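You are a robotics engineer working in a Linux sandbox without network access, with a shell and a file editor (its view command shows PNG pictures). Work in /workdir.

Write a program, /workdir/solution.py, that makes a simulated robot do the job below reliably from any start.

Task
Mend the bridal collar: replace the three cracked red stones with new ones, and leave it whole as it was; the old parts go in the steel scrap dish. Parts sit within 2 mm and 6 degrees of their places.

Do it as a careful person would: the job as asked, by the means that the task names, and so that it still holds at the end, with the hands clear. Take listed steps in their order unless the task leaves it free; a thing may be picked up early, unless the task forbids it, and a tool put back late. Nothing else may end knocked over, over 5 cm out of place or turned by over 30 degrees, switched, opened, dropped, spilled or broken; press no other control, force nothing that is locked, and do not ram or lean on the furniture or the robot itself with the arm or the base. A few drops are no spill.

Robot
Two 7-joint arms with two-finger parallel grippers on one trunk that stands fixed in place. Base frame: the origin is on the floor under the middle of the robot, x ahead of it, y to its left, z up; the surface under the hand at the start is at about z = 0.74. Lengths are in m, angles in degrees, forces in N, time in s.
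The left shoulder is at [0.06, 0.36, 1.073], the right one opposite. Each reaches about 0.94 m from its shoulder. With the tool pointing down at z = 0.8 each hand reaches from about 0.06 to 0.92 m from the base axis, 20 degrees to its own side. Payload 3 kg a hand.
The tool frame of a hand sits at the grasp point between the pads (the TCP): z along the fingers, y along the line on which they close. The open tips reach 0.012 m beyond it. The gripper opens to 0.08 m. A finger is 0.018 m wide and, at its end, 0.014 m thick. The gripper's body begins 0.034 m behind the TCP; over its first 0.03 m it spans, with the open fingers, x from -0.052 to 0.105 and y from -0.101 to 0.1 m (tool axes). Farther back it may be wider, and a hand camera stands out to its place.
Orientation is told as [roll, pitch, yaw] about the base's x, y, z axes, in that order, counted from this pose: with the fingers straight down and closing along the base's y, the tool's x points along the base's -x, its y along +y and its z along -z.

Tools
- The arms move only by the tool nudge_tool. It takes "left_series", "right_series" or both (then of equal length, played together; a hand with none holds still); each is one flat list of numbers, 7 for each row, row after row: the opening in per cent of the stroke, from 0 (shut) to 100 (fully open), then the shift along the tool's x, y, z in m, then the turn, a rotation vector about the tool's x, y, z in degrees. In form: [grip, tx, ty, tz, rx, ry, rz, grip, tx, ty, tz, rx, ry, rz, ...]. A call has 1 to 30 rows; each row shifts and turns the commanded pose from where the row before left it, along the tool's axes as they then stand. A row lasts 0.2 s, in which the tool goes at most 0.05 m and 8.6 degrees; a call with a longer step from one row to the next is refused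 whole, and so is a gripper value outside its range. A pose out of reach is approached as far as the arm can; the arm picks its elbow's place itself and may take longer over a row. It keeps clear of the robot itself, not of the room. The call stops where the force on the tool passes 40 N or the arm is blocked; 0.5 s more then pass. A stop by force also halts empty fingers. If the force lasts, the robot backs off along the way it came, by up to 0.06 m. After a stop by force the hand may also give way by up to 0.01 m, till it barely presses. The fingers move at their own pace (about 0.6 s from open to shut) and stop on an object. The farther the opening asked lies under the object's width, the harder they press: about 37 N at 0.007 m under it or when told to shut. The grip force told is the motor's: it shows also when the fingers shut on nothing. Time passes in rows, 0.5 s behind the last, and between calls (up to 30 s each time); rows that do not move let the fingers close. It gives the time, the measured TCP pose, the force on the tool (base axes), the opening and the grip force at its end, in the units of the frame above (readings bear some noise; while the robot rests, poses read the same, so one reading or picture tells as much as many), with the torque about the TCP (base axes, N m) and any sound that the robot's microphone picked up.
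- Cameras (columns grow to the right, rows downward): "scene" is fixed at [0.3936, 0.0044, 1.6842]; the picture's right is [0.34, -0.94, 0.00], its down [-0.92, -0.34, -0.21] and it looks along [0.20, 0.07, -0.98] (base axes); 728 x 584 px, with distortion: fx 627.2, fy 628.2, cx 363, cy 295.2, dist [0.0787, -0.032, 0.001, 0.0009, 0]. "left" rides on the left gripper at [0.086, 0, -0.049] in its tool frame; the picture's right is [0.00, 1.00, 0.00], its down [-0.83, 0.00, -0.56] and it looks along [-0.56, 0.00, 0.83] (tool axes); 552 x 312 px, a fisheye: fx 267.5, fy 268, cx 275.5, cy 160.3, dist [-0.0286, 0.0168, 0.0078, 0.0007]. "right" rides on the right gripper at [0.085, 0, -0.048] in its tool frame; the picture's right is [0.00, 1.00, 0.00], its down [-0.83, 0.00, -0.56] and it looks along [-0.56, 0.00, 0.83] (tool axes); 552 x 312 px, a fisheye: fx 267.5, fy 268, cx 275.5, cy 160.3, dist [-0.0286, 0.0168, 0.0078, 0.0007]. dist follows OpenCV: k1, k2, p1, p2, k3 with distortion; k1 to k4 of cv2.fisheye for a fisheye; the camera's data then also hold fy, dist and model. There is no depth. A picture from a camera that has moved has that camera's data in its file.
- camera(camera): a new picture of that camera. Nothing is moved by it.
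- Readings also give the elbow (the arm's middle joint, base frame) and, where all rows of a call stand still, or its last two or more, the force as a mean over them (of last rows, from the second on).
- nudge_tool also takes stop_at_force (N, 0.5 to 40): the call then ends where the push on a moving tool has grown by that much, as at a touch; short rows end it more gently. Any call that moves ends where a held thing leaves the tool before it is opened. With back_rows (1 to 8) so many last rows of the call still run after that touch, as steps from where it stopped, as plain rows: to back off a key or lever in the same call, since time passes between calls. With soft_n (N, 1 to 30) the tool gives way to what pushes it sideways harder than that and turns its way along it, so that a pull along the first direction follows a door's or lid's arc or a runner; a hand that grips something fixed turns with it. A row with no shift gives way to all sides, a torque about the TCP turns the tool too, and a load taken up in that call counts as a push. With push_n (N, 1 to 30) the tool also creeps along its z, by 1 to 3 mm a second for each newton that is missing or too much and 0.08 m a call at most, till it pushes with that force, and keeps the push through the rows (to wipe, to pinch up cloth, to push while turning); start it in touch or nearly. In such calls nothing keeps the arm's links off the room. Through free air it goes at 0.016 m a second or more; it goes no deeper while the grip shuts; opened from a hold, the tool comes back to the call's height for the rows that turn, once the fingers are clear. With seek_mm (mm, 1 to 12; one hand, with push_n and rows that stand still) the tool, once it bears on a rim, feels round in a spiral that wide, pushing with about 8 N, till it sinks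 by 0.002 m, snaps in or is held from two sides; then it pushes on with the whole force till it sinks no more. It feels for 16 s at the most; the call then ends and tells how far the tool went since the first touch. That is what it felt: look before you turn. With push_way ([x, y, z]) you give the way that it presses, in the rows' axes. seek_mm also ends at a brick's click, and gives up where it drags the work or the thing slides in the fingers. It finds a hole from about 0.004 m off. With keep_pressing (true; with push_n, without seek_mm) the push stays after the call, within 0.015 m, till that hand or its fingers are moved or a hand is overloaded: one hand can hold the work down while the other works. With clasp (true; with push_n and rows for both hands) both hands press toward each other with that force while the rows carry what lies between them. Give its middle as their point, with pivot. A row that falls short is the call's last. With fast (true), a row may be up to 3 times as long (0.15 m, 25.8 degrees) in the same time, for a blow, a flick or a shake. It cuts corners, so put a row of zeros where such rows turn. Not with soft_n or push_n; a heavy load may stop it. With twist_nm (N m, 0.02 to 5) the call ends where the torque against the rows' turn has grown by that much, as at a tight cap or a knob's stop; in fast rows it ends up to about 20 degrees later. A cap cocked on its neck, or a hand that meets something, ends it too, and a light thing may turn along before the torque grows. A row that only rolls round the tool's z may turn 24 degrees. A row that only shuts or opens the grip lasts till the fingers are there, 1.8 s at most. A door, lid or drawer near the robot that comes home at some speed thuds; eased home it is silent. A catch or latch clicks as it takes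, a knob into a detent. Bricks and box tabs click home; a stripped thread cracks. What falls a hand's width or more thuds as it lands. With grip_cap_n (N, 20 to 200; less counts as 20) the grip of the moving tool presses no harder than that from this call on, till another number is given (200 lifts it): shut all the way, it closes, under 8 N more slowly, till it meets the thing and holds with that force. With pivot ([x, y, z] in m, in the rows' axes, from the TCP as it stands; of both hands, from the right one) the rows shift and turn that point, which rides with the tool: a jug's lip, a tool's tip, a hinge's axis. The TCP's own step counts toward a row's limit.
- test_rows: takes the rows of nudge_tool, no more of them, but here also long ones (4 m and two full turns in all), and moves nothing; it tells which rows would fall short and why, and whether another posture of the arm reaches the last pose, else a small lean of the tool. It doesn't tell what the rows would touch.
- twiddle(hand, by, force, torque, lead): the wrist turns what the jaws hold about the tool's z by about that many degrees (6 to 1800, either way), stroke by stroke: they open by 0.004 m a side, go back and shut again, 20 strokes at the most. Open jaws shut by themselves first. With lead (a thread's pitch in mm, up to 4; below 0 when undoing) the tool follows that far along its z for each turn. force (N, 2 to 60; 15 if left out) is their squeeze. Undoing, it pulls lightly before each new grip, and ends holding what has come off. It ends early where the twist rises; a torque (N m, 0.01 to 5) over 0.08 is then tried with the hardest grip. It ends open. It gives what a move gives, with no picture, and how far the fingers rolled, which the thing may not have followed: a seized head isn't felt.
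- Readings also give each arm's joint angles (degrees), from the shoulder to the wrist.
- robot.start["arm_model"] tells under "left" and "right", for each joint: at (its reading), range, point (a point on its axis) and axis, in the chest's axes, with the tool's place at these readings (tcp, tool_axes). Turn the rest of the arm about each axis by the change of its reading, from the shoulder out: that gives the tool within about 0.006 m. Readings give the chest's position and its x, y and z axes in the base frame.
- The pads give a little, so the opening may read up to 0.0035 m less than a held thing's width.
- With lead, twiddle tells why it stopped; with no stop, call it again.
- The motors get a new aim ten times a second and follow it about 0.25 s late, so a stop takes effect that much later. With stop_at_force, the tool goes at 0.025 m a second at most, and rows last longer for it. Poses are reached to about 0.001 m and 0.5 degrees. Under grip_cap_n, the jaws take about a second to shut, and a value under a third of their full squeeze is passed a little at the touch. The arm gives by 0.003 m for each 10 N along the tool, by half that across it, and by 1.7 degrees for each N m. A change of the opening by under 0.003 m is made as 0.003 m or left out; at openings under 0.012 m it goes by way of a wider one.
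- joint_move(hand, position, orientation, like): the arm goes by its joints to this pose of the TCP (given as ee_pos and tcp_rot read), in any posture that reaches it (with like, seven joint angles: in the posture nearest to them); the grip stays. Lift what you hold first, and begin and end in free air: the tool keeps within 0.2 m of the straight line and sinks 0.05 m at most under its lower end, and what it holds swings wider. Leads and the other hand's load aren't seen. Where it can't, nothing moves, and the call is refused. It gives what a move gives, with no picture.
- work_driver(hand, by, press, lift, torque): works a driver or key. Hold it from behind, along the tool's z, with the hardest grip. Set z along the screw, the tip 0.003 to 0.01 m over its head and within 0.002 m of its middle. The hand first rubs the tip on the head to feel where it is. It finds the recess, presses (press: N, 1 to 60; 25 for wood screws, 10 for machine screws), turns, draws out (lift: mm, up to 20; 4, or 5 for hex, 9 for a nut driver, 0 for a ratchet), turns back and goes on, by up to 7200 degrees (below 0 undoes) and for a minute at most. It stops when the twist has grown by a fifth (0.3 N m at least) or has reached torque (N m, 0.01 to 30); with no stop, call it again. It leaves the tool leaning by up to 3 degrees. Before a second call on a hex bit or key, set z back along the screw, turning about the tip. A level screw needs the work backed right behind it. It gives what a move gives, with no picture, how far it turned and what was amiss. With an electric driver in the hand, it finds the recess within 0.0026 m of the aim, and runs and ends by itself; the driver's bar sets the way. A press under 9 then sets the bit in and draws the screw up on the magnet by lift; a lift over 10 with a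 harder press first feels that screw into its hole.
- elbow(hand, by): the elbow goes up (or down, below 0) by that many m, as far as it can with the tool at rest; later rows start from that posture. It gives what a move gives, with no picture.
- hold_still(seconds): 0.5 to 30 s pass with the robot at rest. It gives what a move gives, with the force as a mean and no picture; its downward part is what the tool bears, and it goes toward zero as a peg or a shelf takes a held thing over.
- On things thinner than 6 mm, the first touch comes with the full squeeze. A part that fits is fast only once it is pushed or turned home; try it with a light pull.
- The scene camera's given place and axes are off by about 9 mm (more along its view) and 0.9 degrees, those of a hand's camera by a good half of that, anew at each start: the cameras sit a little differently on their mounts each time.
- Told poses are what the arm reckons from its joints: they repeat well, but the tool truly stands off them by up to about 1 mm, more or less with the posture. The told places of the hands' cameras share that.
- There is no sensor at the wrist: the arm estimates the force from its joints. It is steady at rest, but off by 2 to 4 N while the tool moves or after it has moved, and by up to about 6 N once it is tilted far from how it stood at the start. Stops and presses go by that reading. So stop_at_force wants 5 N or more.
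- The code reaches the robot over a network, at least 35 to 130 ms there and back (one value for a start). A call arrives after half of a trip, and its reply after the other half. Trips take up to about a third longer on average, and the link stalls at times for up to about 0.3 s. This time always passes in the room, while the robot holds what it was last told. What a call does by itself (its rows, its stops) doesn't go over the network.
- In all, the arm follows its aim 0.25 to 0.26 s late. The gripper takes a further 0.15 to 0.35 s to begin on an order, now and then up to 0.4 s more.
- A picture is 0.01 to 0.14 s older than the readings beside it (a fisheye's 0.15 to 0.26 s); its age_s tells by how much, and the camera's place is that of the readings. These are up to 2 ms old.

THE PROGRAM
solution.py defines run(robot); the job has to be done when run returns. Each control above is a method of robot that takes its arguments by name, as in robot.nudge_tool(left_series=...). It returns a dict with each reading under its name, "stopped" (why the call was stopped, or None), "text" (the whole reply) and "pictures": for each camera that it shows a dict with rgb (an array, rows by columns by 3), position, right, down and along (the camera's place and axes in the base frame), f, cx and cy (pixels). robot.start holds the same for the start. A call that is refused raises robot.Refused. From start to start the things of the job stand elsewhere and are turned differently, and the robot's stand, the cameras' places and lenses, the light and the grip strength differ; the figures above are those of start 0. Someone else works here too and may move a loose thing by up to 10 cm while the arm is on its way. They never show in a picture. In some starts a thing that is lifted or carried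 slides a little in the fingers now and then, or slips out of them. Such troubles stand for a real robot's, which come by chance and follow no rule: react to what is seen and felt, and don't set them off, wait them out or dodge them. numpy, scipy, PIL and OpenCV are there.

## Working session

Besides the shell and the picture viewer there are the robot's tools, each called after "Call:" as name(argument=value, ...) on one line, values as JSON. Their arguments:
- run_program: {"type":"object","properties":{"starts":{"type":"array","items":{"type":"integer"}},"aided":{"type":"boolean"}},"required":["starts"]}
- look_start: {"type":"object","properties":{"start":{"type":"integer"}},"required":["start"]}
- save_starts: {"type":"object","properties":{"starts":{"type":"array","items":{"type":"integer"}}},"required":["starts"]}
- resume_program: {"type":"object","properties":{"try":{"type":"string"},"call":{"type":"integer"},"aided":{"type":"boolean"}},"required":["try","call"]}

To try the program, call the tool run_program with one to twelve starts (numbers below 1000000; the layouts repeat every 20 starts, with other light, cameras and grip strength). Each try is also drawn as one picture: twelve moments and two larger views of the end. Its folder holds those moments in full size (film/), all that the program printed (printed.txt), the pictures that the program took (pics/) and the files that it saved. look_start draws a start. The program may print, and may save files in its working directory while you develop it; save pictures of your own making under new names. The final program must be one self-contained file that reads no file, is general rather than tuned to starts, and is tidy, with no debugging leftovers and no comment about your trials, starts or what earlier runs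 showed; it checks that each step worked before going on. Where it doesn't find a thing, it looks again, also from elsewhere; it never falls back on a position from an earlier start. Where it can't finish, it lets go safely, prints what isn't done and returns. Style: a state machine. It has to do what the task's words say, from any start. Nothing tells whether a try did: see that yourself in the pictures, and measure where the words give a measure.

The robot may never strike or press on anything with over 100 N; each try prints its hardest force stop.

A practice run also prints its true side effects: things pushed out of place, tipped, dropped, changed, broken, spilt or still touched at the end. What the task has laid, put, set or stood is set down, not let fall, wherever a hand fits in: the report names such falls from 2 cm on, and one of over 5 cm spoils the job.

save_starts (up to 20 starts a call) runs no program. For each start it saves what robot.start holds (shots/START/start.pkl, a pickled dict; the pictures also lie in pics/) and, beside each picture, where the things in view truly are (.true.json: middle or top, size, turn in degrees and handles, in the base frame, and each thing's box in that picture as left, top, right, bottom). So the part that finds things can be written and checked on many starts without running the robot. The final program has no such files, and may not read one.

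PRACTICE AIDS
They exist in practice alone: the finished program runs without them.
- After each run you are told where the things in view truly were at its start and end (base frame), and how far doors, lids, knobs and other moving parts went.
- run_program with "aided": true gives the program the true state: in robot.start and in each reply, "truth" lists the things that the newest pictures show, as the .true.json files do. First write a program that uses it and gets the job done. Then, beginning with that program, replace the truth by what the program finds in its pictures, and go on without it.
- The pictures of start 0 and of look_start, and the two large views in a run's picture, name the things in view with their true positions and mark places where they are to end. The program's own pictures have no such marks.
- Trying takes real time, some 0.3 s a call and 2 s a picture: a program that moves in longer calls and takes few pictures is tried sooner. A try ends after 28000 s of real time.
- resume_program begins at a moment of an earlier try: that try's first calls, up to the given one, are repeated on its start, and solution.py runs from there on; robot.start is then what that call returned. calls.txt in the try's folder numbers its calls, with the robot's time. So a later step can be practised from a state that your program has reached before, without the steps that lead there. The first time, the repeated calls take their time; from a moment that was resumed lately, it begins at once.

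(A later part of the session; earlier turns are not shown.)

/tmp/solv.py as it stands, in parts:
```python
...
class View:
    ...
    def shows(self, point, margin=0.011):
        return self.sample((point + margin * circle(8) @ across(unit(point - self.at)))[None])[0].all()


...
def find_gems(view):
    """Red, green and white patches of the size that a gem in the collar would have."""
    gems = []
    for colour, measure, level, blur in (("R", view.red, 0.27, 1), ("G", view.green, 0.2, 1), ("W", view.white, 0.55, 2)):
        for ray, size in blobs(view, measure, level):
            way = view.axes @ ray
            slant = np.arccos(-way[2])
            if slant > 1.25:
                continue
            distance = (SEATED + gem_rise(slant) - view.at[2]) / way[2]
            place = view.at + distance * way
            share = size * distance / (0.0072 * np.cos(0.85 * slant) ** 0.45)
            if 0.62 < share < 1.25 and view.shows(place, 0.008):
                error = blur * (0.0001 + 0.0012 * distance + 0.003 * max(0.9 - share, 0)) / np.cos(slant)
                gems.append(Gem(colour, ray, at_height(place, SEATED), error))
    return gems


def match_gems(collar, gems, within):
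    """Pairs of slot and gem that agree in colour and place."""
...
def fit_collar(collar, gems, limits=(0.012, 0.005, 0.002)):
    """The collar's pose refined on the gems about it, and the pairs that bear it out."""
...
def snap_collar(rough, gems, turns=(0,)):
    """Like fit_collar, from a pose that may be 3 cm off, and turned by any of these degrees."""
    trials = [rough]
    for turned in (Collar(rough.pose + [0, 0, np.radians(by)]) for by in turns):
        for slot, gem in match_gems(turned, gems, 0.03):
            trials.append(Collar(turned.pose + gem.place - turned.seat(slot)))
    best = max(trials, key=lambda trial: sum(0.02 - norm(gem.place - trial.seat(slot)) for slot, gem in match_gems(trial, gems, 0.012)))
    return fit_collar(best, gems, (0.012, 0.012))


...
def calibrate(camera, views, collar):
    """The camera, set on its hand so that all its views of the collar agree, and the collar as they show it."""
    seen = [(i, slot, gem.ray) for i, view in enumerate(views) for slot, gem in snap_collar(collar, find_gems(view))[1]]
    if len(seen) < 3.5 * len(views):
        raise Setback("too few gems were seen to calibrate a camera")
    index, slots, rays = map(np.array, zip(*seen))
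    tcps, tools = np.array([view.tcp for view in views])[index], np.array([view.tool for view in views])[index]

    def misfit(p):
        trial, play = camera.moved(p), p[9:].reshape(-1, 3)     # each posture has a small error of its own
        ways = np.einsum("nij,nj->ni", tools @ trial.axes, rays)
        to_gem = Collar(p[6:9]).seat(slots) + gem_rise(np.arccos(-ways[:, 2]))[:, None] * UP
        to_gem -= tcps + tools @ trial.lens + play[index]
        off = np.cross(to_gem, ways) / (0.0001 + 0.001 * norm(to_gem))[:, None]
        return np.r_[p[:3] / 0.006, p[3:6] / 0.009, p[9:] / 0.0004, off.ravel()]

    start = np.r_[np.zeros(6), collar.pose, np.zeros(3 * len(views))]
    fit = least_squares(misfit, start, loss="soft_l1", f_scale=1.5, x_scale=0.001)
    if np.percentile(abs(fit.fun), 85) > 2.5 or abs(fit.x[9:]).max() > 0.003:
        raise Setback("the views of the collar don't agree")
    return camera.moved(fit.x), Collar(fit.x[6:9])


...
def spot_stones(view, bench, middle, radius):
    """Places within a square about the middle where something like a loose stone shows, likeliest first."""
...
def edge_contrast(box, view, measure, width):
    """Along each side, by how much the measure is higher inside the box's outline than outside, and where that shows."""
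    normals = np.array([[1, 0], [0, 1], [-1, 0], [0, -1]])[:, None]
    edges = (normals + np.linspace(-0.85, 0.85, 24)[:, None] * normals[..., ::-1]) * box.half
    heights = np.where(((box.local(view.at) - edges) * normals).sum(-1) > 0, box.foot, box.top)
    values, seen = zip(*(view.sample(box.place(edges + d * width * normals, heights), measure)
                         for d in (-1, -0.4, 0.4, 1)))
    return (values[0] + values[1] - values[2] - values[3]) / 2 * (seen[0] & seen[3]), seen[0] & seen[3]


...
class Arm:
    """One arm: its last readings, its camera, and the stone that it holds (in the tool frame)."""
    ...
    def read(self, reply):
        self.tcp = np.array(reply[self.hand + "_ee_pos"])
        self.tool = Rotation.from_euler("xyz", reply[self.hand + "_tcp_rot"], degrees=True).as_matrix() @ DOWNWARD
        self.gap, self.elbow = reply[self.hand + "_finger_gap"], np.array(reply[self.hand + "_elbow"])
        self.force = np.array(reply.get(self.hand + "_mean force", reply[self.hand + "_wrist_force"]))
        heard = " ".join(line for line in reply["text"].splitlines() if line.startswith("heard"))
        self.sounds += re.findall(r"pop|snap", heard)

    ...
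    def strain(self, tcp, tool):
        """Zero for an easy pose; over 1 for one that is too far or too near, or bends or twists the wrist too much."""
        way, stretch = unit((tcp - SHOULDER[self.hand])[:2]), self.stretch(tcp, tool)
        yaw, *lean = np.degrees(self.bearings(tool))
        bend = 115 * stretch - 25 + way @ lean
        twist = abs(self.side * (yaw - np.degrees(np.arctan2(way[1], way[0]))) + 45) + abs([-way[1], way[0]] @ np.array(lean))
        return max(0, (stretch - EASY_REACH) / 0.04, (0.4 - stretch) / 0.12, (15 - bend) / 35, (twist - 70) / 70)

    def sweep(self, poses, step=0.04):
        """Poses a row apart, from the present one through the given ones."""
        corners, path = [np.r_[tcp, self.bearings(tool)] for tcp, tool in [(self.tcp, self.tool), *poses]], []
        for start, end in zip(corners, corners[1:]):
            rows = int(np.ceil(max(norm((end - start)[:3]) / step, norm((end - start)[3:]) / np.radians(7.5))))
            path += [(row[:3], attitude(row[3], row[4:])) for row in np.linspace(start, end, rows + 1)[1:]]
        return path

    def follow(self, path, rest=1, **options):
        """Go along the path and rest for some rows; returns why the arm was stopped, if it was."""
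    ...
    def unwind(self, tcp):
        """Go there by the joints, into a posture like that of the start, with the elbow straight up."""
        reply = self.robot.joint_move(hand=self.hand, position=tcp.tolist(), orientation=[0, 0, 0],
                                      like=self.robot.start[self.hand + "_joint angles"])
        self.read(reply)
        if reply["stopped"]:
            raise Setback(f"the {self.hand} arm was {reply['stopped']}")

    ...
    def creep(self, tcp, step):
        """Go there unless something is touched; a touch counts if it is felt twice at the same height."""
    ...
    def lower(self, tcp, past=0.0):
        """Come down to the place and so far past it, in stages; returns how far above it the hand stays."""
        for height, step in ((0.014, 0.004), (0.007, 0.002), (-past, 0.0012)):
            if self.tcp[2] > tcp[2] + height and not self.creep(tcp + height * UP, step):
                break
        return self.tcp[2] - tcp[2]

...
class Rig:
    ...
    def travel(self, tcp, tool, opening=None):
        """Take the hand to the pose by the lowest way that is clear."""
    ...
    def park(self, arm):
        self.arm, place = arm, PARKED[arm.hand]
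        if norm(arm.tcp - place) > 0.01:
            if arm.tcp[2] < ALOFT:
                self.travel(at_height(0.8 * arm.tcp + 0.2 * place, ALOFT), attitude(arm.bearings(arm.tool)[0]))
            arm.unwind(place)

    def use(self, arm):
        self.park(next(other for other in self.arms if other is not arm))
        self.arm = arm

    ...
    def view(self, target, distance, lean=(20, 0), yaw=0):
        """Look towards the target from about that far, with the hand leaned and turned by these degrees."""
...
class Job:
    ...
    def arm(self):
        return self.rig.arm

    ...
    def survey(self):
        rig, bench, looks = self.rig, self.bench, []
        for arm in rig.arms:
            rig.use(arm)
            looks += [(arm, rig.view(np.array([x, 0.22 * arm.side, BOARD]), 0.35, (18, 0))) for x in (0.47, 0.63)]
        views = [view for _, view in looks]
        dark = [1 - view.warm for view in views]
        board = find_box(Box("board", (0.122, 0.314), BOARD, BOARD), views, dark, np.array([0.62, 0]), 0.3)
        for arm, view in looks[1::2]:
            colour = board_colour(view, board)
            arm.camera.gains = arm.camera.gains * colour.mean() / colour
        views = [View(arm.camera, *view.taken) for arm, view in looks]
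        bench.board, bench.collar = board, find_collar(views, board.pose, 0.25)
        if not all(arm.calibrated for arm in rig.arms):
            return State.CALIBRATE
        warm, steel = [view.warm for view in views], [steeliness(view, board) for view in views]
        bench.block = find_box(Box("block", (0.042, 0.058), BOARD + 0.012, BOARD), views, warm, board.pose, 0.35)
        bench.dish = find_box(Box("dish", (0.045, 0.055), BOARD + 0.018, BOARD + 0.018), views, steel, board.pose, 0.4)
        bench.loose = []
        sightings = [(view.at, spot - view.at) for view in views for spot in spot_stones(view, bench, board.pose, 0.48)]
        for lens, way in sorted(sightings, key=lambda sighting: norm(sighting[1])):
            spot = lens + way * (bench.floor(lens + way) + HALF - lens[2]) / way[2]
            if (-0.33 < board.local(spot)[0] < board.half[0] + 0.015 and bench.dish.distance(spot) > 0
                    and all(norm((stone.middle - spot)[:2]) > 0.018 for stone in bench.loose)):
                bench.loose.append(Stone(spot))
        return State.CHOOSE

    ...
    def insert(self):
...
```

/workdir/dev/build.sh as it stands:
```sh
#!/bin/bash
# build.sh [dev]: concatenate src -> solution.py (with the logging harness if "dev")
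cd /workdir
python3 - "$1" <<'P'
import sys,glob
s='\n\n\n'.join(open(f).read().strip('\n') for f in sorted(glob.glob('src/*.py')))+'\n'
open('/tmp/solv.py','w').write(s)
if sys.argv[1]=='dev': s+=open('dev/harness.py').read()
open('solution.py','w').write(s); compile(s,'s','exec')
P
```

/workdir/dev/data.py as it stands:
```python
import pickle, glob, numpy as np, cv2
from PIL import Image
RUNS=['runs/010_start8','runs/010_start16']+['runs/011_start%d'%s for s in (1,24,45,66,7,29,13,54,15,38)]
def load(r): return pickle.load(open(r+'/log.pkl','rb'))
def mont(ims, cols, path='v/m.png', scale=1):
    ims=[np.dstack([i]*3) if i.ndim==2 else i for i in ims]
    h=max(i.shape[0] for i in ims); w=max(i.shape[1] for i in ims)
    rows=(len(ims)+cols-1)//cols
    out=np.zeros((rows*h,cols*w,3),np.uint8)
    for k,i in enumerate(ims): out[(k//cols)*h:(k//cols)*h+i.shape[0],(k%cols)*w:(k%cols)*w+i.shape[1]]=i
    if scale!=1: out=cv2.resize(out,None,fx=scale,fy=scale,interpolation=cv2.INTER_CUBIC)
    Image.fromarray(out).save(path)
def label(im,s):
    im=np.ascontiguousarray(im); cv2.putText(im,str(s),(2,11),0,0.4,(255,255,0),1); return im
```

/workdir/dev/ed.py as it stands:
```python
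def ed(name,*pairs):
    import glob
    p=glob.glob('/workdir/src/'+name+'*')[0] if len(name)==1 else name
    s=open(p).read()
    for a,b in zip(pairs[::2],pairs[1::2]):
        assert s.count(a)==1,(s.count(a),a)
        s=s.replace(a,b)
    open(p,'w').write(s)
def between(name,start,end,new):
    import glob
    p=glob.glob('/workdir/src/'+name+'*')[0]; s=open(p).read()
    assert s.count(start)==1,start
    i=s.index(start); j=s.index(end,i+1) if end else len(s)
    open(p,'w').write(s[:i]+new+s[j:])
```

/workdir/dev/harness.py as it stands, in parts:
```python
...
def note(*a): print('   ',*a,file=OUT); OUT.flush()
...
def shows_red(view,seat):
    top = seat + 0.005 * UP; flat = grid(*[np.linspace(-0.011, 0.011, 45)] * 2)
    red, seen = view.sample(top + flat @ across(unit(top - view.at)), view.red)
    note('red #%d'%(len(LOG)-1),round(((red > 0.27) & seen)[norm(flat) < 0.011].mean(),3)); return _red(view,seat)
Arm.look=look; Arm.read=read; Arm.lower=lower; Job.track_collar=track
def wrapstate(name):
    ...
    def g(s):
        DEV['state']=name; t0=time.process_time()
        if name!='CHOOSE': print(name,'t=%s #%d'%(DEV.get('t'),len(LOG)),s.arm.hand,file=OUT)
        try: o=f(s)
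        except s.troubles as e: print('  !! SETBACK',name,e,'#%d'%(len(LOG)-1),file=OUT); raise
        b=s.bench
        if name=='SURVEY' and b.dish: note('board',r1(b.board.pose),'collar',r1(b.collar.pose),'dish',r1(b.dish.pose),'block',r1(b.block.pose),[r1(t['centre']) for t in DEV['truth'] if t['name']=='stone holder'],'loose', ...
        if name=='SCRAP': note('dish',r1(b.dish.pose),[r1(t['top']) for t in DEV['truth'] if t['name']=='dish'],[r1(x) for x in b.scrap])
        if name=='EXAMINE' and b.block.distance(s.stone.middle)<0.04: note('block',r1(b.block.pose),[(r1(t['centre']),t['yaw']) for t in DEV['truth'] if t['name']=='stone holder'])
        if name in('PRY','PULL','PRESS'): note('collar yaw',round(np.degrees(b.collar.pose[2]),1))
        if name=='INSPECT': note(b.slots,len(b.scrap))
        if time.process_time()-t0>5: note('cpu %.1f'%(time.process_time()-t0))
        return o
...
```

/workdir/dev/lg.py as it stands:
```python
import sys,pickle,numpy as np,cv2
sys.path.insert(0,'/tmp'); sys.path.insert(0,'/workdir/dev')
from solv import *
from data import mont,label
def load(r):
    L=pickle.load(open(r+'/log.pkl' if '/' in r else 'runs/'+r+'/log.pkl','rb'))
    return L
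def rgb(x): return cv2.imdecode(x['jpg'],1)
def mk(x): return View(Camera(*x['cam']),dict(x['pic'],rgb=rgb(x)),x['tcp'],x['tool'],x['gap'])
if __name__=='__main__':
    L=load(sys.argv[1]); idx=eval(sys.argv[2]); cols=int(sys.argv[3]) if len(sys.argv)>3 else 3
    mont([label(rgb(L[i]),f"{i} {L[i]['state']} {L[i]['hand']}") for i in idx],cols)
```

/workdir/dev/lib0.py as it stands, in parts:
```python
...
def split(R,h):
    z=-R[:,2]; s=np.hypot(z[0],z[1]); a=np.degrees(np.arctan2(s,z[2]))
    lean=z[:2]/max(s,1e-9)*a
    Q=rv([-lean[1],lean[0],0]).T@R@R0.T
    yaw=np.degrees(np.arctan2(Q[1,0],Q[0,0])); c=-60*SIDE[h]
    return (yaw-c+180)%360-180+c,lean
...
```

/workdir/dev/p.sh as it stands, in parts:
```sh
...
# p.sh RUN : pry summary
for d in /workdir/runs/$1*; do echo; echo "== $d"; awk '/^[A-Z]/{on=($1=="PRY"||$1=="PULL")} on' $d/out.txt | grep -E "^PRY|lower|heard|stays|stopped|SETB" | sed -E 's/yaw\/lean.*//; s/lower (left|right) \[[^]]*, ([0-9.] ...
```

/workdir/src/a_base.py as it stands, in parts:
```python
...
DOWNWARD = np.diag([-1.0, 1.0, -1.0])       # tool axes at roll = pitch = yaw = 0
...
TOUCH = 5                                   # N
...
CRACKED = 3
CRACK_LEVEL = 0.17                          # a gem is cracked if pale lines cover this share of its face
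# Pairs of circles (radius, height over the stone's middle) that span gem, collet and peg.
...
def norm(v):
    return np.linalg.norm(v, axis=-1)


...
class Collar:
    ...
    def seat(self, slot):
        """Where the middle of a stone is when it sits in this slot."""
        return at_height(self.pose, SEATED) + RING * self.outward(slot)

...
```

```bash
cd /workdir && for s in 15 19; do grep -B7 -A9 SETBACK runs/034_start$s/out.txt | cut -c1-190; echo; done; python3 dev/lg.py 034_start15 "[55,56,57,58]" 2
```

```text
    lower left [595.0, -127.6, 768.3] off [0.7, -0.1, 0.1] yaw/lean [-90.0, -0.0, -0.0] held [0.1, -0.0, 7.3] F [0.3, -1.6, 2.1] q [49.1, 55.3, -8.6, 79.9, 9.6, 45.5, -52.5]
    dish [595.4, -153.8, 7.7] [[595.0, -155.0, 753.0]] [[0.2, 28.5], [-0.0, -1.5]]
EXAMINE t=302.2 #55 left
    fit #57 ([576.1, 377.2, 749.0], 40, 'new', 0.0) true ('red stone', [576.0, 377.0, 749.0], 39)
PICK t=311.6 #58 left
    320.9 [] stopped in row 9 (left hand): the force on the tool changed by as much as w [576.3, 380.1, 772.0] [-1.1, -2.2, 1.4] gap 0.0258
    lower left [576.2, 379.5, 756.7] off [0.1, 0.6, 15.3] yaw/lean [-92.0, 1.0, 30.0] held None F [-1.1, -2.2, 1.4] q [-38.2, 34.9, 29.1, 127.0, 24.9, 31.8, -126.5]
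  !! SETBACK PICK the fingers don't get round the stone #58
RECOVER t=320.9 #59 left
SURVEY t=323.5 #59 left
    board [633.2, 49.9, 0.7] collar [679.8, 41.0, 3369.6] dish [595.6, -154.6, -0.7] block [597.3, 258.0, 3.1] [] loose [[574.5, 254.9, 769.0], [614.6, 237.7, 769.0], [671.0, 312.7, 757.0], 
EXAMINE t=336.9 #63 right
    fit #65 ([671.0, 312.2, 757.2], 0, 'new', 0.03) true ('red stone', [671.0, 311.0, 757.0], 0)
    block [596.2, 256.3, 6.1] [([595.0, 255.0, 755.0], -90.0)]
PICK t=349.4 #66 left
    follow #66 [0.5, 0.0, 0.0] true ([-0.0, -1.2, 0.0], 0)
    lower left [671.5, 312.2, 765.0] off [0.2, 0.1, 0.3] yaw/lean [-0.0, -0.0, 0.0] held None F [0.3, -2.7, 0.6] q [6.7, 39.3, -2.1, 111.3, 2.8, 29.3, 2.3]

    lower right [583.5, -244.5, 767.8] off [0.3, 0.3, 0.4] yaw/lean [88.0, -0.0, -0.0] held [-0.2, -0.0, 6.8] F [1.3, 1.0, 1.9] q [2.3, 31.1, 8.7, 127.9, -11.6, 21.6, -67.2]
    dish [582.7, -245.1, -38.6] [[583.0, -245.0, 753.0]] [[1.1, -28.5], [1.5, 0.1]]
EXAMINE t=258.6 #51 right
    fit #53 ([647.0, 256.0, 757.7], 0, 'new', 0.06) true ('red stone', [647.0, 256.0, 757.0], 0)
    block [600.5, 164.6, -46.6] [([600.0, 165.0, 755.0], -92.0)]
PICK t=270.7 #54 left
    follow #54 False true ([46.0, -25.0, 1.0], 90)
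  !! SETBACK PICK the stone isn't where it was #54
RECOVER t=273.1 #55 left
SURVEY t=275.1 #55 left
    board [629.2, -42.7, -40.6] collar [659.0, -60.7, 3212.1] dish [582.4, -245.4, -39.4] block [598.2, 165.4, -44.4] [] loose [[579.2, 165.0, 769.0], [619.3, 145.0, 769.0], [687.8, 198.6, 7
EXAMINE t=286.6 #59 right
    fit #61 ([686.8, 198.8, 757.5], 0, 'new', 0.08) true ('red stone', [687.0, 199.0, 757.0], 0)
PICK t=299.7 #62 left
    follow #62 [-0.4, -0.4, 0.0] true ([0.2, 0.2, 0.0], 0)
    lower left [686.3, 198.4, 765.0] off [0.9, 0.9, -0.5] yaw/lean [-120.0, 0.0, -0.0] held None F [0.6, -0.4, -0.3] q [-5.3, 46.4, 20.6, 101.5, -25.1, 36.8, -90.0]
INSERT t=314.7 #63 left
```

```bash
cd /workdir/dev && cat > /tmp/e.py <<'E'
from ed import *
between('c','    def creep(self','    def lower(self','''    def creep(self, tcp, step):
        """Go down to there, or nearly, unless a touch is felt twice at the same height."""
        for _ in range(4):
            before = self.tcp[2]
            stopped = self.follow(self.sweep([(tcp, self.tool)], step), stop_at_force=TOUCH)
            if not stopped or self.tcp[2] - tcp[2] < 0.002:
                return True
            if before - self.tcp[2] < 0.001:
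                break
        return False

''')
E
python3 -c "import sys; sys.path.insert(0,'.'); exec(open('/tmp/e.py').read())" && cd .. && dev/build.sh dev; awk '/^[A-Z]/{st=$1} /track|heard|stopped|lower/{print st,$0}' runs/034_start17/out.txt | grep -E "^(PRY|INSERT|PRESS)" | sed -E 's/yaw\/lean.*F/F/; s/ q \[.*//; s/stopped in row.*as much as w?/STOP/; s/ +/ /g' | cut -c1-130
```

```text
PRY track #33 2 moved 1.7 err [[0.8, -0.8], [1.1, -1.1]]
PRY lower left [699.2, 99.4, 766.3] off [-0.1, -0.6, 0.1] F [-0.3, -1.7, 0.3]
PRY 131.9 ['heard: pop'] [701.1, 96.3, 769.0] [0.5, 0.3, 4.2] gap 0.0172
INSERT track #45 2 moved 1.7 err [[0.2, -0.6], [-0.1, -0.2]]
INSERT 226.0 [] STOP [700.7, 99.0, 768.1] [-0.1, -0.5, 0.3] gap 0.0168
INSERT lower left [700.4, 99.2, 766.6] off [0.3, -0.2, 1.5] F [-0.1, -0.5, 0.3]
PRESS track #46 2 moved 0.3 err [[-0.6, -0.8], [0.2, -0.4]]
PRESS 242.6 ['heard: snap'] [700.2, 99.2, 780.4] [0.19, -2.09, 13.85] gap 0.0
PRY track #47 4 moved 2.4 err [[1.1, 0.1], [0.9, 0.7]]
PRY lower right [686.2, 34.3, 766.3] off [-0.8, 0.3, 0.2] F [3.3, -2.5, -2.1]
PRY 264.4 ['heard: pop'] [688.8, 35.4, 769.2] [4.4, -1.8, -0.3] gap 0.0172
INSERT track #55 4 moved 1.5 err [[-0.1, -0.0], [-0.2, -0.2]]
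INSERT lower left [685.8, 34.2, 767.7] off [0.4, 0.1, 0.8] F [0.4, -2.7, 2.1]
PRESS track #56 4 moved 0.5 err [[-0.4, -0.1], [-0.6, -0.3]]
PRESS 329.7 ['heard: snap'] [685.8, 33.8, 780.2] [-3.05, 1.22, 14.67] gap 0.0
PRY track #57 8 moved 0.8 err [[-0.6, 0.1]]
PRY lower right [785.1, -36.6, 766.3] off [0.1, -0.0, 0.1] F [0.2, -2.8, -0.8]
PRY 352.4 ['heard: pop'] [776.2, -38.3, 768.3] [1.1, -2.7, -2.7] gap 0.017
INSERT track #69 8 moved 9.1 err [[0.5, -0.4]]
INSERT track #70 8 moved 0.3 err [[0.3, -0.2]]
INSERT 439.1 [] STOP [775.3, -40.5, 769.3] [-0.5, -1.7, -2.3] gap 0.0168
INSERT lower right [775.9, -40.7, 768.2] off [-0.6, 0.2, 1.1] F [-0.5, -1.7, -2.3]
PRESS track #71 8 moved 1.2 err [[-0.4, 0.0]]
PRESS 456.5 ['heard: snap'] [775.5, -40.6, 780.9] [1.92, -1.95, 13.55] gap 0.0
```

```bash
cd /workdir && awk 'length>118{print FILENAME":"FNR": "length}' src/*.py; python3 -m pyflakes /tmp/solv.py 2>&1 | head; for w in $(grep -ohE "def [a-z_]+" src/*.py | cut -c5- | sort -u) $(grep -ohE "^[A-Z_, ]+ =" src/*.py | tr -d ',='); do c=$(grep -ow "$w" /tmp/solv.py | wc -l); [ $c -lt 2 ] && echo "once: $w"; done
```

```text
src/b_vision.py:82: 122
src/b_vision.py:130: 136
src/b_vision.py:143: 120
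src/b_vision.py:212: 119
src/b_vision.py:352: 121
src/c_motion.py:110: 119
src/c_motion.py:114: 126
src/c_motion.py:272: 119
src/d_job.py:70: 119
src/d_job.py:72: 120
python3.13: No module named pyflakes
once: choose
once: examine
once: inspect
once: pick
once: press
once: pry
once: recover
once: survey
```

```bash
cd /workdir/dev && cat > /tmp/e.py <<'E'
from ed import *
ed('b','''    for colour, measure, level, blur in (("R", view.red, 0.27, 1), ("G", view.green, 0.2, 1), ("W", view.white, 0.55, 2)):
''','''    colours = ("R", view.red, RED_LEVEL, 1), ("G", view.green, 0.2, 1), ("W", view.white, 0.55, 2)
    for colour, measure, level, blur in colours:
''','''    trials = [rough]
''','''    def agreement(trial):
        return sum(0.02 - norm(gem.place - trial.seat(slot)) for slot, gem in match_gems(trial, gems, 0.012))

    trials = [rough]
''','''    best = max(trials, key=lambda trial: sum(0.02 - norm(gem.place - trial.seat(slot)) for slot, gem in match_gems(trial, gems, 0.012)))
    return fit_collar(best, gems, (0.012, 0.012))
''','''    return fit_collar(max(trials, key=agreement), gems, (0.012, 0.012))
''','''    seen = [(i, slot, gem.ray) for i, view in enumerate(views) for slot, gem in snap_collar(collar, find_gems(view))[1]]
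''','''    pairs = [snap_collar(collar, find_gems(view))[1] for view in views]
    seen = [(i, slot, gem.ray) for i in range(len(views)) for slot, gem in pairs[i]]
''','''    """Along each side, by how much the measure is higher inside the box's outline than outside, and where that shows."""''',
'''    """Along each side, how much higher the measure is inside the box's outline than outside, and where that shows."""''',
'(red > 0.27) & seen','(red > RED_LEVEL) & seen')
ed('a','''CRACK_LEVEL = 0.17 ''','''RED_LEVEL = 0.27                            # redness that a gem exceeds and gold doesn't
CRACK_LEVEL = 0.17 ''')
ed('c','''        twist = abs(self.side * (yaw - np.degrees(np.arctan2(way[1], way[0]))) + 45) + abs([-way[1], way[0]] @ np.array(lean))
''','''        bearing, sideways = np.degrees(np.arctan2(way[1], way[0])), np.array([-way[1], way[0]])
        twist = abs(self.side * (yaw - bearing) + 45) + abs(sideways @ lean)
''','into a posture like that of the start, with the elbow straight up','into a posture like the one in which the arm began: with the elbow up',
'''            arm.unwind(place)
''','''            try:
                arm.unwind(place)
            except arm.robot.Refused:
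                self.travel(place, DOWNWARD)
''')
ed('d','''        sightings = [(view.at, spot - view.at) for view in views for spot in spot_stones(view, bench, board.pose, 0.48)]
''','''        sightings = [(view.at, spot - view.at) for view in views
                     for spot in spot_stones(view, bench, board.pose, 0.48)]
''')
E
python3 -c "import sys; sys.path.insert(0,'.'); exec(open('/tmp/e.py').read())" && cd .. && dev/build.sh dev && awk 'length>120{print FILENAME":"FNR": "length}' src/*.py
cat > dev/chk.py <<'E'
# chk.py RUN : one line per start from the harness logs
import sys,glob,re
for d in sorted(glob.glob('/workdir/runs/%s_*'%sys.argv[1])):
    t=open(d+'/out.txt').read()
    fits=re.findall(r"fit #\d+ \(\[[^]]*\], (\d+), '(\w+)', ([\d.]+)\) true (?:\('([a-z ]+)', \[[^]]*\], (\d+)\))?",t)
    new=[float(f[2]) for f in fits if f[3]=='red stone']; bad=[f for f in fits if f[3] and (abs(int(f[0])-int(f[4]))>12 or f[1] not in('unknown',{'red stone':'new','cracked red stone':'cracked'}.get(f[3],'other')))]
    sh=[float(x) for l in re.findall(r'shares (.*)',t) for x in l.split()]
    lo=max([x for x in sh if x<.17] or [0]); hi=min([x for x in sh if x>=.17] or [9])
    red=[float(x) for x in re.findall(r'red #\d+ ([\d.]+)',t)]
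    st=[max([float(v) for k,v in re.findall(r'(\d): ([\d.]+)',l) if k not in '17'] or [9]) for l in re.findall(r'stays #\d+ \d (.*)',t)]
    fz=[float(x) for x in re.findall(r"snap'\]  \[[^]]*\] \[[^]]*, ([\d.]+)\] gap 0.0\b",t)]
    print(d.split('_start')[1],t.strip().splitlines()[-1][4:],'| crack',max(new+[lo]),hi,'| red',max([r for r in red if r<.07] or [0]),min([r for r in red if r>=.07] or [9]),'| stays',st,'| Fz',max(fz or [0]),'| bad',bad,'|',re.findall(r'SETBACK (\w+) .*(#\d+)',t))
E
python3 - <<'E'
s=open('/workdir/dev/harness.py').read()
s=s.replace("Arm.look=look;","""_share=crack_share; SH=[]
def crack_share(faces):
    o=_share(faces)
    if DEV['state']=='INSPECT': SH.append(round(float(o),2))
    return o
Arm.look=look;""")
s=s.replace("if name=='INSPECT': note(b.slots,len(b.scrap))","if name=='INSPECT': note(b.slots,len(b.scrap)); note('shares',*SH[::2]); SH.clear()")
open('/workdir/dev/harness.py','w').write(s)
E
dev/build.sh dev; python3 dev/chk.py 034
```

```text
13 t=407.9 elbows 0.388 0.3631 | crack 0.06 9 | red 0.003 0.255 | stays [0.2, 0.6, 0.2] | Fz 16.56 | bad [] | []
15 t=548.7 elbows 0.477 0.363 | crack 0.07 9 | red 0.012 0.282 | stays [0.2, 0.4, 0.3] | Fz 17.14 | bad [] | [('PICK', '#58')]
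17 t=504.9 elbows 0.3778 0.363 | crack 0.06 9 | red 0.002 0.254 | stays [0.4, 0.4, 0.3] | Fz 14.67 | bad [] | []
18 t=437.4 elbows 0.375 0.365 | crack 0.06 9 | red 0.011 0.272 | stays [0.9, 0.2, 0.8] | Fz 17.48 | bad [] | []
19 t=536.5 elbows 0.3659 0.3872 | crack 0.08 9 | red 0.003 0.26 | stays [0.5, 0.2, 0.3] | Fz 17.73 | bad [] | [('PICK', '#54')]
```

Call:
run_program(starts=[200,221,242,263,284,305,326,347,368,389], aided=true)

```text
start 200: the program ran to its end; ended at 453 s after 326 calls; force stops 0; side effects: none; picture: runs/035_start200/film.png
truly, at the start (base frame, m): bridal collar middle [0.606, 0.028, 0.752], turned -110.0 degrees; red stone middle [0.651, 0.106, 0.76], turned -110.0 degrees; white stone middle [0.618, 0.11, 0.76], turned -110.0 degrees; red stone middle [0.572, 0.374, 0.748], turned -128.0 degrees; green stone middle [0.558, 0.08, 0.76], turned -110.0 degrees; red stone middle [0.509, 0.253, 0.757], turned 153.0 degrees; green stone middle [0.536, 0.018, 0.76], turned -110.0 degrees; red stone middle [0.544, -0.014, 0.76], turned -110.0 degrees; white stone middle [0.563, -0.042, 0.76], turned -110.0 degrees; red stone middle [0.557, 0.318, 0.757], turned -76.0 degrees; cracked red stone middle [0.585, 0.101, 0.76], turned -110.0 degrees; cracked red stone middle [0.541, 0.052, 0.76], turned -110.0 degrees; cracked red stone middle [0.591, -0.06, 0.76], turned -110.0 degrees; dish top [0.595, -0.167, 0.753], turned -90.0 degrees; steel scrap dish middle [0.595, -0.167, 0.758], turned -90.0 degrees; pink stone middle [0.572, 0.243, 0.765], turned 90.0 degrees
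truly, at the end (base frame, m): bridal collar middle [0.604, 0.032, 0.752], turned -109.0 degrees; red stone middle [0.649, 0.109, 0.76], turned -109.0 degrees; white stone middle [0.615, 0.113, 0.76], turned -109.0 degrees; red stone middle [0.59, -0.056, 0.76], turned -78.0 degrees; green stone middle [0.556, 0.084, 0.76], turned -109.0 degrees; red stone middle [0.583, 0.104, 0.76], turned 162.0 degrees; green stone middle [0.534, 0.022, 0.76], turned -109.0 degrees; red stone middle [0.542, -0.011, 0.76], turned -109.0 degrees; white stone middle [0.562, -0.038, 0.76], turned -109.0 degrees; red stone middle [0.539, 0.055, 0.76], turned -96.0 degrees; cracked red stone middle [0.594, -0.168, 0.761], turned 150.0 degrees; cracked red stone middle [0.593, -0.14, 0.761], turned -89.0 degrees; cracked red stone middle [0.595, -0.194, 0.761], turned -149.0 degrees; dish top [0.595, -0.167, 0.753], turned -90.0 degrees
Pull: the collar comes up with the stone.
Pull: the collar comes up with the stone.
The collar is mended, and the cracked stones are in the dish.

start 221: the program ran to its end; ended at 543 s after 376 calls; force stops 0; side effects: none; picture: runs/035_start221/film.png
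truly, at the start (base frame, m): bridal collar middle [0.706, 0.084, 0.752], turned -83.0 degrees; red stone middle [0.711, 0.173, 0.76], turned -83.0 degrees; white stone middle [0.679, 0.162, 0.76], turned -83.0 degrees; red stone middle [0.656, 0.432, 0.748], turned 177.0 degrees; green stone middle [0.64, 0.109, 0.76], turned -83.0 degrees; red stone middle [0.738, 0.331, 0.757], turned 90.0 degrees; green stone middle [0.648, 0.044, 0.76], turned -83.0 degrees; red stone middle [0.67, 0.018, 0.76], turned -83.0 degrees; white stone middle [0.699, 0.002, 0.76], turned -83.0 degrees; red stone middle [0.671, 0.378, 0.757], turned -103.0 degrees; cracked red stone middle [0.654, 0.139, 0.76], turned -83.0 degrees; cracked red stone middle [0.637, 0.075, 0.76], turned -83.0 degrees; cracked red stone middle [0.733, -0.001, 0.76], turned -83.0 degrees; dish top [0.64, -0.118, 0.753], turned -91.0 degrees; steel scrap dish middle [0.64, -0.118, 0.758], turned -91.0 degrees; pink stone middle [0.631, 0.292, 0.765], turned 89.0 degrees
truly, at the end (base frame, m): bridal collar middle [0.704, 0.082, 0.752], turned -84.0 degrees; red stone middle [0.71, 0.172, 0.76], turned -84.0 degrees; white stone middle [0.679, 0.161, 0.76], turned -84.0 degrees; red stone middle [0.636, 0.075, 0.76], turned -166.0 degrees; green stone middle [0.638, 0.108, 0.76], turned -84.0 degrees; red stone middle [0.653, 0.138, 0.76], turned 107.0 degrees; green stone middle [0.646, 0.043, 0.76], turned -84.0 degrees; red stone middle [0.667, 0.017, 0.76], turned -84.0 degrees; white stone middle [0.696, 0.001, 0.76], turned -84.0 degrees; red stone middle [0.73, -0.003, 0.76], turned 61.0 degrees; cracked red stone middle [0.64, -0.119, 0.761], turned 149.0 degrees; cracked red stone middle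 [0.641, -0.092, 0.761], turned -92.0 degrees; cracked red stone middle [0.639, -0.147, 0.761], turned 30.0 degrees; dish top [0.64, -0.118, 0.753], turned -91.0 degrees
Pick: the stone isn't where it was.
The collar is mended, and the cracked stones are in the dish.

start 242: the program ran to its end; ended at 441 s after 327 calls; force stops 0; side effects: none; picture: runs/035_start242/film.png
truly, at the start (base frame, m): bridal collar middle [0.606, -0.017, 0.752], turned -77.0 degrees; red stone middle [0.602, 0.072, 0.76], turned -77.0 degrees; white stone middle [0.572, 0.057, 0.76], turned -77.0 degrees; red stone middle [0.494, 0.029, 0.748], turned 170.0 degrees; green stone middle [0.538, 0.001, 0.76], turned -77.0 degrees; red stone middle [0.55, 0.334, 0.748], turned -60.0 degrees; green stone middle [0.553, -0.063, 0.76], turned -77.0 degrees; red stone middle [0.577, -0.087, 0.76], turned -77.0 degrees; white stone middle [0.608, -0.099, 0.76], turned -77.0 degrees; red stone middle [0.544, 0.237, 0.757], turned 79.0 degrees; cracked red stone middle [0.55, 0.032, 0.76], turned -77.0 degrees; cracked red stone middle [0.539, -0.033, 0.76], turned -77.0 degrees; cracked red stone middle [0.642, -0.099, 0.76], turned -77.0 degrees; dish top [0.595, -0.205, 0.753], turned -90.0 degrees; pink stone middle [0.575, 0.205, 0.765], turned 90.0 degrees; purple stone middle [0.615, 0.187, 0.765], turned 90.0 degrees
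truly, at the end (base frame, m): bridal collar middle [0.605, -0.014, 0.752], turned -76.0 degrees; red stone middle [0.599, 0.075, 0.76], turned -76.0 degrees; white stone middle [0.569, 0.06, 0.76], turned -76.0 degrees; red stone middle [0.642, -0.096, 0.76], turned 152.0 degrees; green stone middle [0.536, 0.003, 0.76], turned -76.0 degrees; red stone middle [0.538, -0.031, 0.76], turned -46.0 degrees; green stone middle [0.552, -0.061, 0.76], turned -76.0 degrees; red stone middle [0.577, -0.084, 0.76], turned -76.0 degrees; white stone middle [0.608, -0.096, 0.76], turned -76.0 degrees; red stone middle [0.547, 0.034, 0.76], turned -58.0 degrees; cracked red stone middle [0.595, -0.232, 0.761], turned -30.0 degrees; cracked red stone middle [0.594, -0.204, 0.761], turned -90.0 degrees; cracked red stone middle [0.595, -0.178, 0.761], turned 30.0 degrees; dish top [0.595, -0.205, 0.753], turned -90.0 degrees
Pull: the collar comes up with the stone.
The collar is mended, and the cracked stones are in the dish.

start 263: the program ran to its end; ended at 411 s after 302 calls; force stops 0; side effects: none; picture: runs/035_start263/film.png
truly, at the start (base frame, m): bridal collar middle [0.669, 0.104, 0.752], turned -104.0 degrees; red stone middle [0.706, 0.185, 0.76], turned -104.0 degrees; white stone middle [0.672, 0.186, 0.76], turned -104.0 degrees; red stone middle [0.583, 0.394, 0.757], turned 19.0 degrees; green stone middle [0.616, 0.151, 0.76], turned -104.0 degrees; red stone middle [0.544, 0.297, 0.748], turned -121.0 degrees; green stone middle [0.6, 0.087, 0.76], turned -104.0 degrees; red stone middle [0.611, 0.055, 0.76], turned -104.0 degrees; white stone middle [0.633, 0.03, 0.76], turned -104.0 degrees; red stone middle [0.674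, 0.236, 0.757], turned 13.0 degrees; cracked red stone middle [0.641, 0.174, 0.76], turned -104.0 degrees; cracked red stone middle [0.602, 0.121, 0.76], turned -104.0 degrees; cracked red stone middle [0.663, 0.015, 0.76], turned -104.0 degrees; dish top [0.645, -0.105, 0.753], turned -90.0 degrees; pink stone middle [0.625, 0.305, 0.765], turned 90.0 degrees; purple stone middle [0.665, 0.287, 0.765], turned 90.0 degrees
truly, at the end (base frame, m): bridal collar middle [0.668, 0.106, 0.752], turned -104.0 degrees; red stone middle [0.705, 0.188, 0.76], turned -104.0 degrees; white stone middle [0.671, 0.189, 0.76], turned -104.0 degrees; red stone middle [0.662, 0.017, 0.76], turned -25.0 degrees; green stone middle [0.615, 0.154, 0.76], turned -104.0 degrees; red stone middle [0.64, 0.177, 0.76], turned -105.0 degrees; green stone middle [0.599, 0.09, 0.76], turned -104.0 degrees; red stone middle [0.61, 0.058, 0.76], turned -104.0 degrees; white stone middle [0.632, 0.033, 0.76], turned -104.0 degrees; red stone middle [0.601, 0.123, 0.76], turned -2.0 degrees; cracked red stone middle [0.643, -0.104, 0.761], turned 150.0 degrees; cracked red stone middle [0.646, -0.079, 0.761], turned -89.0 degrees; cracked red stone middle [0.646, -0.133, 0.761], turned -150.0 degrees; dish top [0.645, -0.105, 0.753], turned -90.0 degrees; pink stone middle [0.625, 0.305, 0.765], turned 90.0 degrees
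Pull: the collar comes up with the stone.
The collar is mended, and the cracked stones are in the dish.

start 284: the program ran to its end; ended at 481 s after 347 calls; force stops 0; side effects: none; picture: runs/035_start284/film.png
truly, at the start (base frame, m): bridal collar middle [0.657, 0.064, 0.752], turned -100.0 degrees; red stone middle [0.688, 0.148, 0.76], turned -100.0 degrees; white stone middle [0.654, 0.146, 0.76], turned -100.0 degrees; red stone middle [0.684, 0.342, 0.757], turned 119.0 degrees; green stone middle [0.601, 0.107, 0.76], turned -100.0 degrees; red stone middle [0.595, 0.384, 0.749], turned 34.0 degrees; green stone middle [0.59, 0.042, 0.76], turned -100.0 degrees; red stone middle [0.603, 0.011, 0.76], turned -100.0 degrees; white stone middle [0.627, -0.012, 0.76], turned -100.0 degrees; red stone middle [0.44, 0.194, 0.748], turned 135.0 degrees; cracked red stone middle [0.624, 0.132, 0.76], turned -100.0 degrees; cracked red stone middle [0.589, 0.076, 0.76], turned -100.0 degrees; cracked red stone middle [0.658, -0.025, 0.76], turned -100.0 degrees; dish top [0.6, -0.148, 0.753], turned -88.0 degrees; pink stone middle [0.569, 0.262, 0.765], turned 92.0 degrees; purple stone middle [0.609, 0.245, 0.765], turned 92.0 degrees
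truly, at the end (base frame, m): bridal collar middle [0.655, 0.067, 0.752], turned -99.0 degrees; red stone middle [0.685, 0.151, 0.76], turned -99.0 degrees; white stone middle [0.652, 0.149, 0.76], turned -99.0 degrees; red stone middle [0.657, -0.023, 0.76], turned 79.0 degrees; green stone middle [0.599, 0.109, 0.76], turned -99.0 degrees; red stone middle [0.587, 0.078, 0.76], turned 61.0 degrees; green stone middle [0.588, 0.044, 0.76], turned -99.0 degrees; red stone middle [0.602, 0.014, 0.76], turned -99.0 degrees; white stone middle [0.626, -0.01, 0.76], turned -99.0 degrees; red stone middle [0.622, 0.134, 0.76], turned -155.0 degrees; cracked red stone middle [0.6, -0.147, 0.761], turned 149.0 degrees; cracked red stone middle [0.599, -0.122, 0.761], turned -89.0 degrees; cracked red stone middle [0.601, -0.176, 0.761], turned -149.0 degrees; dish top [0.6, -0.148, 0.753], turned -88.0 degrees; pink stone middle [0.569, 0.262, 0.765], turned 92.0 degrees
Pull: the collar comes up with the stone.
The collar is mended, and the cracked stones are in the dish.

start 305: the program ran to its end; ended at 410 s after 295 calls; force stops 0; side effects: none; picture: runs/035_start305/film.png
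truly, at the start (base frame, m): bridal collar middle [0.61, 0.105, 0.752], turned -93.0 degrees; red stone middle [0.632, 0.192, 0.76], turned -93.0 degrees; white stone middle [0.599, 0.187, 0.76], turned -93.0 degrees; red stone middle [0.545, 0.419, 0.757], turned 91.0 degrees; green stone middle [0.55, 0.142, 0.76], turned -93.0 degrees; red stone middle [0.617, 0.374, 0.757], turned -29.0 degrees; green stone middle [0.546, 0.076, 0.76], turned -93.0 degrees; red stone middle [0.563, 0.047, 0.76], turned -93.0 degrees; white stone middle [0.589, 0.026, 0.76], turned -93.0 degrees; red stone middle [0.498, 0.286, 0.749], turned 73.0 degrees; cracked red stone middle [0.57, 0.169, 0.76], turned -93.0 degrees; cracked red stone middle [0.542, 0.11, 0.76], turned -93.0 degrees; cracked red stone middle [0.621, 0.017, 0.76], turned -93.0 degrees; dish top [0.595, -0.105, 0.753], turned -90.0 degrees; steel scrap dish middle [0.595, -0.105, 0.758], turned -90.0 degrees; pink stone middle [0.575, 0.305, 0.765], turned 90.0 degrees
truly, at the end (base frame, m): bridal collar middle [0.612, 0.108, 0.752], turned -94.0 degrees; red stone middle [0.634, 0.195, 0.76], turned -94.0 degrees; white stone middle [0.601, 0.19, 0.76], turned -94.0 degrees; red stone middle [0.622, 0.02, 0.76], turned 57.0 degrees; green stone middle [0.552, 0.146, 0.76], turned -94.0 degrees; red stone middle [0.543, 0.113, 0.76], turned -32.0 degrees; green stone middle [0.547, 0.08, 0.76], turned -94.0 degrees; red stone middle [0.564, 0.05, 0.76], turned -94.0 degrees; white stone middle [0.59, 0.029, 0.76], turned -94.0 degrees; red stone middle [0.572, 0.172, 0.76], turned 125.0 degrees; cracked red stone middle [0.595, -0.132, 0.761], turned 150.0 degrees; cracked red stone middle [0.595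, -0.104, 0.761], turned -90.0 degrees; cracked red stone middle [0.595, -0.079, 0.761], turned -150.0 degrees; dish top [0.595, -0.105, 0.753], turned -90.0 degrees; pink stone middle [0.575, 0.305, 0.765], turned 90.0 degrees; purple stone middle [0.615, 0.287, 0.765], turned 90.0 degrees
The collar is mended, and the cracked stones are in the dish.

start 326: the program ran to its end; ended at 592 s after 401 calls; force stops 0; side effects: none; picture: runs/035_start326/film.png
truly, at the start (base frame, m): bridal collar middle [0.609, 0.06, 0.752], turned -95.0 degrees; red stone middle [0.632, 0.147, 0.76], turned -95.0 degrees; white stone middle [0.599, 0.142, 0.76], turned -95.0 degrees; red stone middle [0.53, 0.206, 0.757], turned 85.0 degrees; green stone middle [0.55, 0.099, 0.76], turned -95.0 degrees; red stone middle [0.475, 0.035, 0.748], turned 53.0 degrees; green stone middle [0.544, 0.033, 0.76], turned -95.0 degrees; red stone middle [0.56, 0.004, 0.76], turned -95.0 degrees; white stone middle [0.586, -0.018, 0.76], turned -95.0 degrees; red stone middle [0.495, 0.308, 0.748], turned 154.0 degrees; cracked red stone middle [0.57, 0.125, 0.76], turned -95.0 degrees; cracked red stone middle [0.54, 0.067, 0.76], turned -95.0 degrees; cracked red stone middle [0.618, -0.028, 0.76], turned -95.0 degrees; dish top [0.595, -0.155, 0.753], turned -90.0 degrees; pink stone middle [0.575, 0.255, 0.765], turned 90.0 degrees; stone holder middle [0.595, 0.255, 0.755], turned -90.0 degrees
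truly, at the end (base frame, m): bridal collar middle [0.608, 0.064, 0.752], turned -94.0 degrees; red stone middle [0.63, 0.151, 0.76], turned -94.0 degrees; white stone middle [0.597, 0.145, 0.76], turned -94.0 degrees; red stone middle [0.568, 0.128, 0.76], turned 111.0 degrees; green stone middle [0.548, 0.101, 0.76], turned -94.0 degrees; red stone middle [0.619, -0.025, 0.76], turned 32.0 degrees; green stone middle [0.544, 0.035, 0.76], turned -94.0 degrees; red stone middle [0.56, 0.006, 0.76], turned -94.0 degrees; white stone middle [0.586, -0.015, 0.76], turned -94.0 degrees; red stone middle [0.539, 0.068, 0.76], turned 60.0 degrees; cracked red stone middle [0.595, -0.154, 0.761], turned 150.0 degrees; cracked red stone middle [0.595, -0.128, 0.761], turned -90.0 degrees; cracked red stone middle [0.596, -0.182, 0.761], turned -147.0 degrees; dish top [0.595, -0.155, 0.753], turned -90.0 degrees; pink stone middle [0.575, 0.255, 0.765], turned 90.0 degrees
Pull: the collar comes up with the stone.
Pull: the collar comes up with the stone.
Pick: the fingers didn't close on the stone.
The collar is mended, and the cracked stones are in the dish.

start 347: the program ran to its end; ended at 510 s after 358 calls; force stops 0; side effects: none; picture: runs/035_start347/film.png
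truly, at the start (base frame, m): bridal collar middle [0.667, 0.022, 0.752], turned -87.0 degrees; red stone middle [0.678, 0.111, 0.76], turned -87.0 degrees; white stone middle [0.646, 0.102, 0.76], turned -87.0 degrees; red stone middle [0.494, 0.13, 0.748], turned -148.0 degrees; green stone middle [0.603, 0.052, 0.76], turned -87.0 degrees; red stone middle [0.588, 0.286, 0.757], turned -16.0 degrees; green stone middle [0.606, -0.014, 0.76], turned -87.0 degrees; red stone middle [0.626, -0.041, 0.76], turned -87.0 degrees; white stone middle [0.655, -0.059, 0.76], turned -87.0 degrees; red stone middle [0.525, 0.059, 0.748], turned 98.0 degrees; cracked red stone middle [0.619, 0.081, 0.76], turned -87.0 degrees; cracked red stone middle [0.598, 0.019, 0.76], turned -87.0 degrees; cracked red stone middle [0.688, -0.064, 0.76], turned -87.0 degrees; dish top [0.645, -0.155, 0.753], turned -90.0 degrees; steel scrap dish middle [0.645, -0.155, 0.758], turned -90.0 degrees; pink stone middle [0.625, 0.255, 0.765], turned 90.0 degrees
truly, at the end (base frame, m): bridal collar middle [0.664, 0.028, 0.752], turned -87.0 degrees; red stone middle [0.676, 0.117, 0.76], turned -87.0 degrees; white stone middle [0.644, 0.107, 0.76], turned -87.0 degrees; red stone middle [0.617, 0.087, 0.76], turned -66.0 degrees; green stone middle [0.6, 0.058, 0.76], turned -87.0 degrees; red stone middle [0.596, 0.025, 0.76], turned -102.0 degrees; green stone middle [0.604, -0.008, 0.76], turned -87.0 degrees; red stone middle [0.623, -0.035, 0.76], turned -87.0 degrees; white stone middle [0.652, -0.053, 0.76], turned -87.0 degrees; red stone middle [0.685, -0.059, 0.76], turned 43.0 degrees; cracked red stone middle [0.645, -0.183, 0.761], turned -30.0 degrees; cracked red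 stone middle [0.645, -0.153, 0.761], turned -90.0 degrees; cracked red stone middle [0.644, -0.127, 0.761], turned 30.0 degrees; dish top [0.645, -0.155, 0.753], turned -90.0 degrees
The collar is mended, and the cracked stones are in the dish.

start 368: the program ran to its end; ended at 545 s after 383 calls; force stops 0; side effects: none; picture: runs/035_start368/film.png
truly, at the start (base frame, m): bridal collar middle [0.662, 0.062, 0.752], turned -93.0 degrees; red stone middle [0.683, 0.149, 0.76], turned -93.0 degrees; white stone middle [0.65, 0.143, 0.76], turned -93.0 degrees; red stone middle [0.479, 0.206, 0.748], turned 34.0 degrees; green stone middle [0.602, 0.098, 0.76], turned -93.0 degrees; red stone middle [0.613, 0.165, 0.758], turned 37.0 degrees; green stone middle [0.599, 0.032, 0.76], turned -93.0 degrees; red stone middle [0.616, 0.003, 0.76], turned -93.0 degrees; white stone middle [0.642, -0.018, 0.76], turned -93.0 degrees; red stone middle [0.52, 0.357, 0.757], turned 29.0 degrees; cracked red stone middle [0.621, 0.125, 0.76], turned -93.0 degrees; cracked red stone middle [0.594, 0.065, 0.76], turned -93.0 degrees; cracked red stone middle [0.675, -0.027, 0.76], turned -93.0 degrees; dish top [0.59, -0.151, 0.753], turned -91.0 degrees; steel scrap dish middle [0.59, -0.151, 0.758], turned -91.0 degrees; pink stone middle [0.58, 0.259, 0.765], turned 89.0 degrees
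truly, at the end (base frame, m): bridal collar middle [0.662, 0.064, 0.752], turned -92.0 degrees; red stone middle [0.682, 0.152, 0.76], turned -92.0 degrees; white stone middle [0.649, 0.146, 0.76], turned -92.0 degrees; red stone middle [0.62, 0.128, 0.76], turned 87.0 degrees; green stone middle [0.601, 0.1, 0.76], turned -92.0 degrees; red stone middle [0.593, 0.068, 0.76], turned -8.0 degrees; green stone middle [0.598, 0.035, 0.76], turned -92.0 degrees; red stone middle [0.615, 0.006, 0.76], turned -92.0 degrees; white stone middle [0.642, -0.015, 0.76], turned -92.0 degrees; red stone middle [0.674, -0.024, 0.76], turned -4.0 degrees; cracked red stone middle [0.589, -0.177, 0.761], turned 149.0 degrees; cracked red stone middle [0.591, -0.151, 0.761], turned -92.0 degrees; cracked red stone middle [0.59, -0.124, 0.761], turned -151.0 degrees; dish top [0.59, -0.151, 0.753], turned -91.0 degrees; pink stone middle [0.58, 0.259, 0.765], turned 89.0 degrees
Pull: the collar comes up with the stone.
The collar is mended, and the cracked stones are in the dish.

start 389: the program ran to its end; ended at 444 s after 319 calls; force stops 0; side effects: none; picture: runs/035_start389/film.png
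truly, at the start (base frame, m): bridal collar middle [0.614, 0.033, 0.752], turned -82.0 degrees; red stone middle [0.618, 0.123, 0.76], turned -82.0 degrees; white stone middle [0.587, 0.111, 0.76], turned -82.0 degrees; red stone middle [0.64, 0.352, 0.757], turned -45.0 degrees; green stone middle [0.548, 0.057, 0.76], turned -82.0 degrees; red stone middle [0.582, 0.341, 0.757], turned 167.0 degrees; green stone middle [0.557, -0.008, 0.76], turned -82.0 degrees; red stone middle [0.579, -0.033, 0.76], turned -82.0 degrees; white stone middle [0.609, -0.049, 0.76], turned -82.0 degrees; red stone middle [0.491, 0.07, 0.748], turned 48.0 degrees; cracked red stone middle [0.562, 0.088, 0.76], turned -82.0 degrees; cracked red stone middle [0.546, 0.024, 0.76], turned -82.0 degrees; cracked red stone middle [0.642, -0.051, 0.76], turned -82.0 degrees; dish top [0.593, -0.155, 0.753], turned -90.0 degrees; pink stone middle [0.574, 0.255, 0.765], turned 90.0 degrees; purple stone middle [0.614, 0.237, 0.765], turned 90.0 degrees
truly, at the end (base frame, m): bridal collar middle [0.612, 0.035, 0.752], turned -82.0 degrees; red stone middle [0.616, 0.125, 0.76], turned -82.0 degrees; white stone middle [0.585, 0.112, 0.76], turned -82.0 degrees; red stone middle [0.641, -0.05, 0.76], turned -67.0 degrees; green stone middle [0.546, 0.059, 0.76], turned -82.0 degrees; red stone middle [0.56, 0.089, 0.76], turned 11.0 degrees; green stone middle [0.556, -0.006, 0.76], turned -82.0 degrees; red stone middle [0.578, -0.032, 0.76], turned -82.0 degrees; white stone middle [0.608, -0.047, 0.76], turned -82.0 degrees; red stone middle [0.544, 0.025, 0.76], turned -33.0 degrees; cracked red stone middle [0.593, -0.155, 0.761], turned 150.0 degrees; cracked red stone middle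 [0.593, -0.13, 0.761], turned -90.0 degrees; cracked red stone middle [0.592, -0.182, 0.761], turned -150.0 degrees; dish top [0.593, -0.155, 0.753], turned -90.0 degrees; pink stone middle [0.574, 0.255, 0.765], turned 90.0 degrees
The collar is mended, and the cracked stones are in the dish.
```

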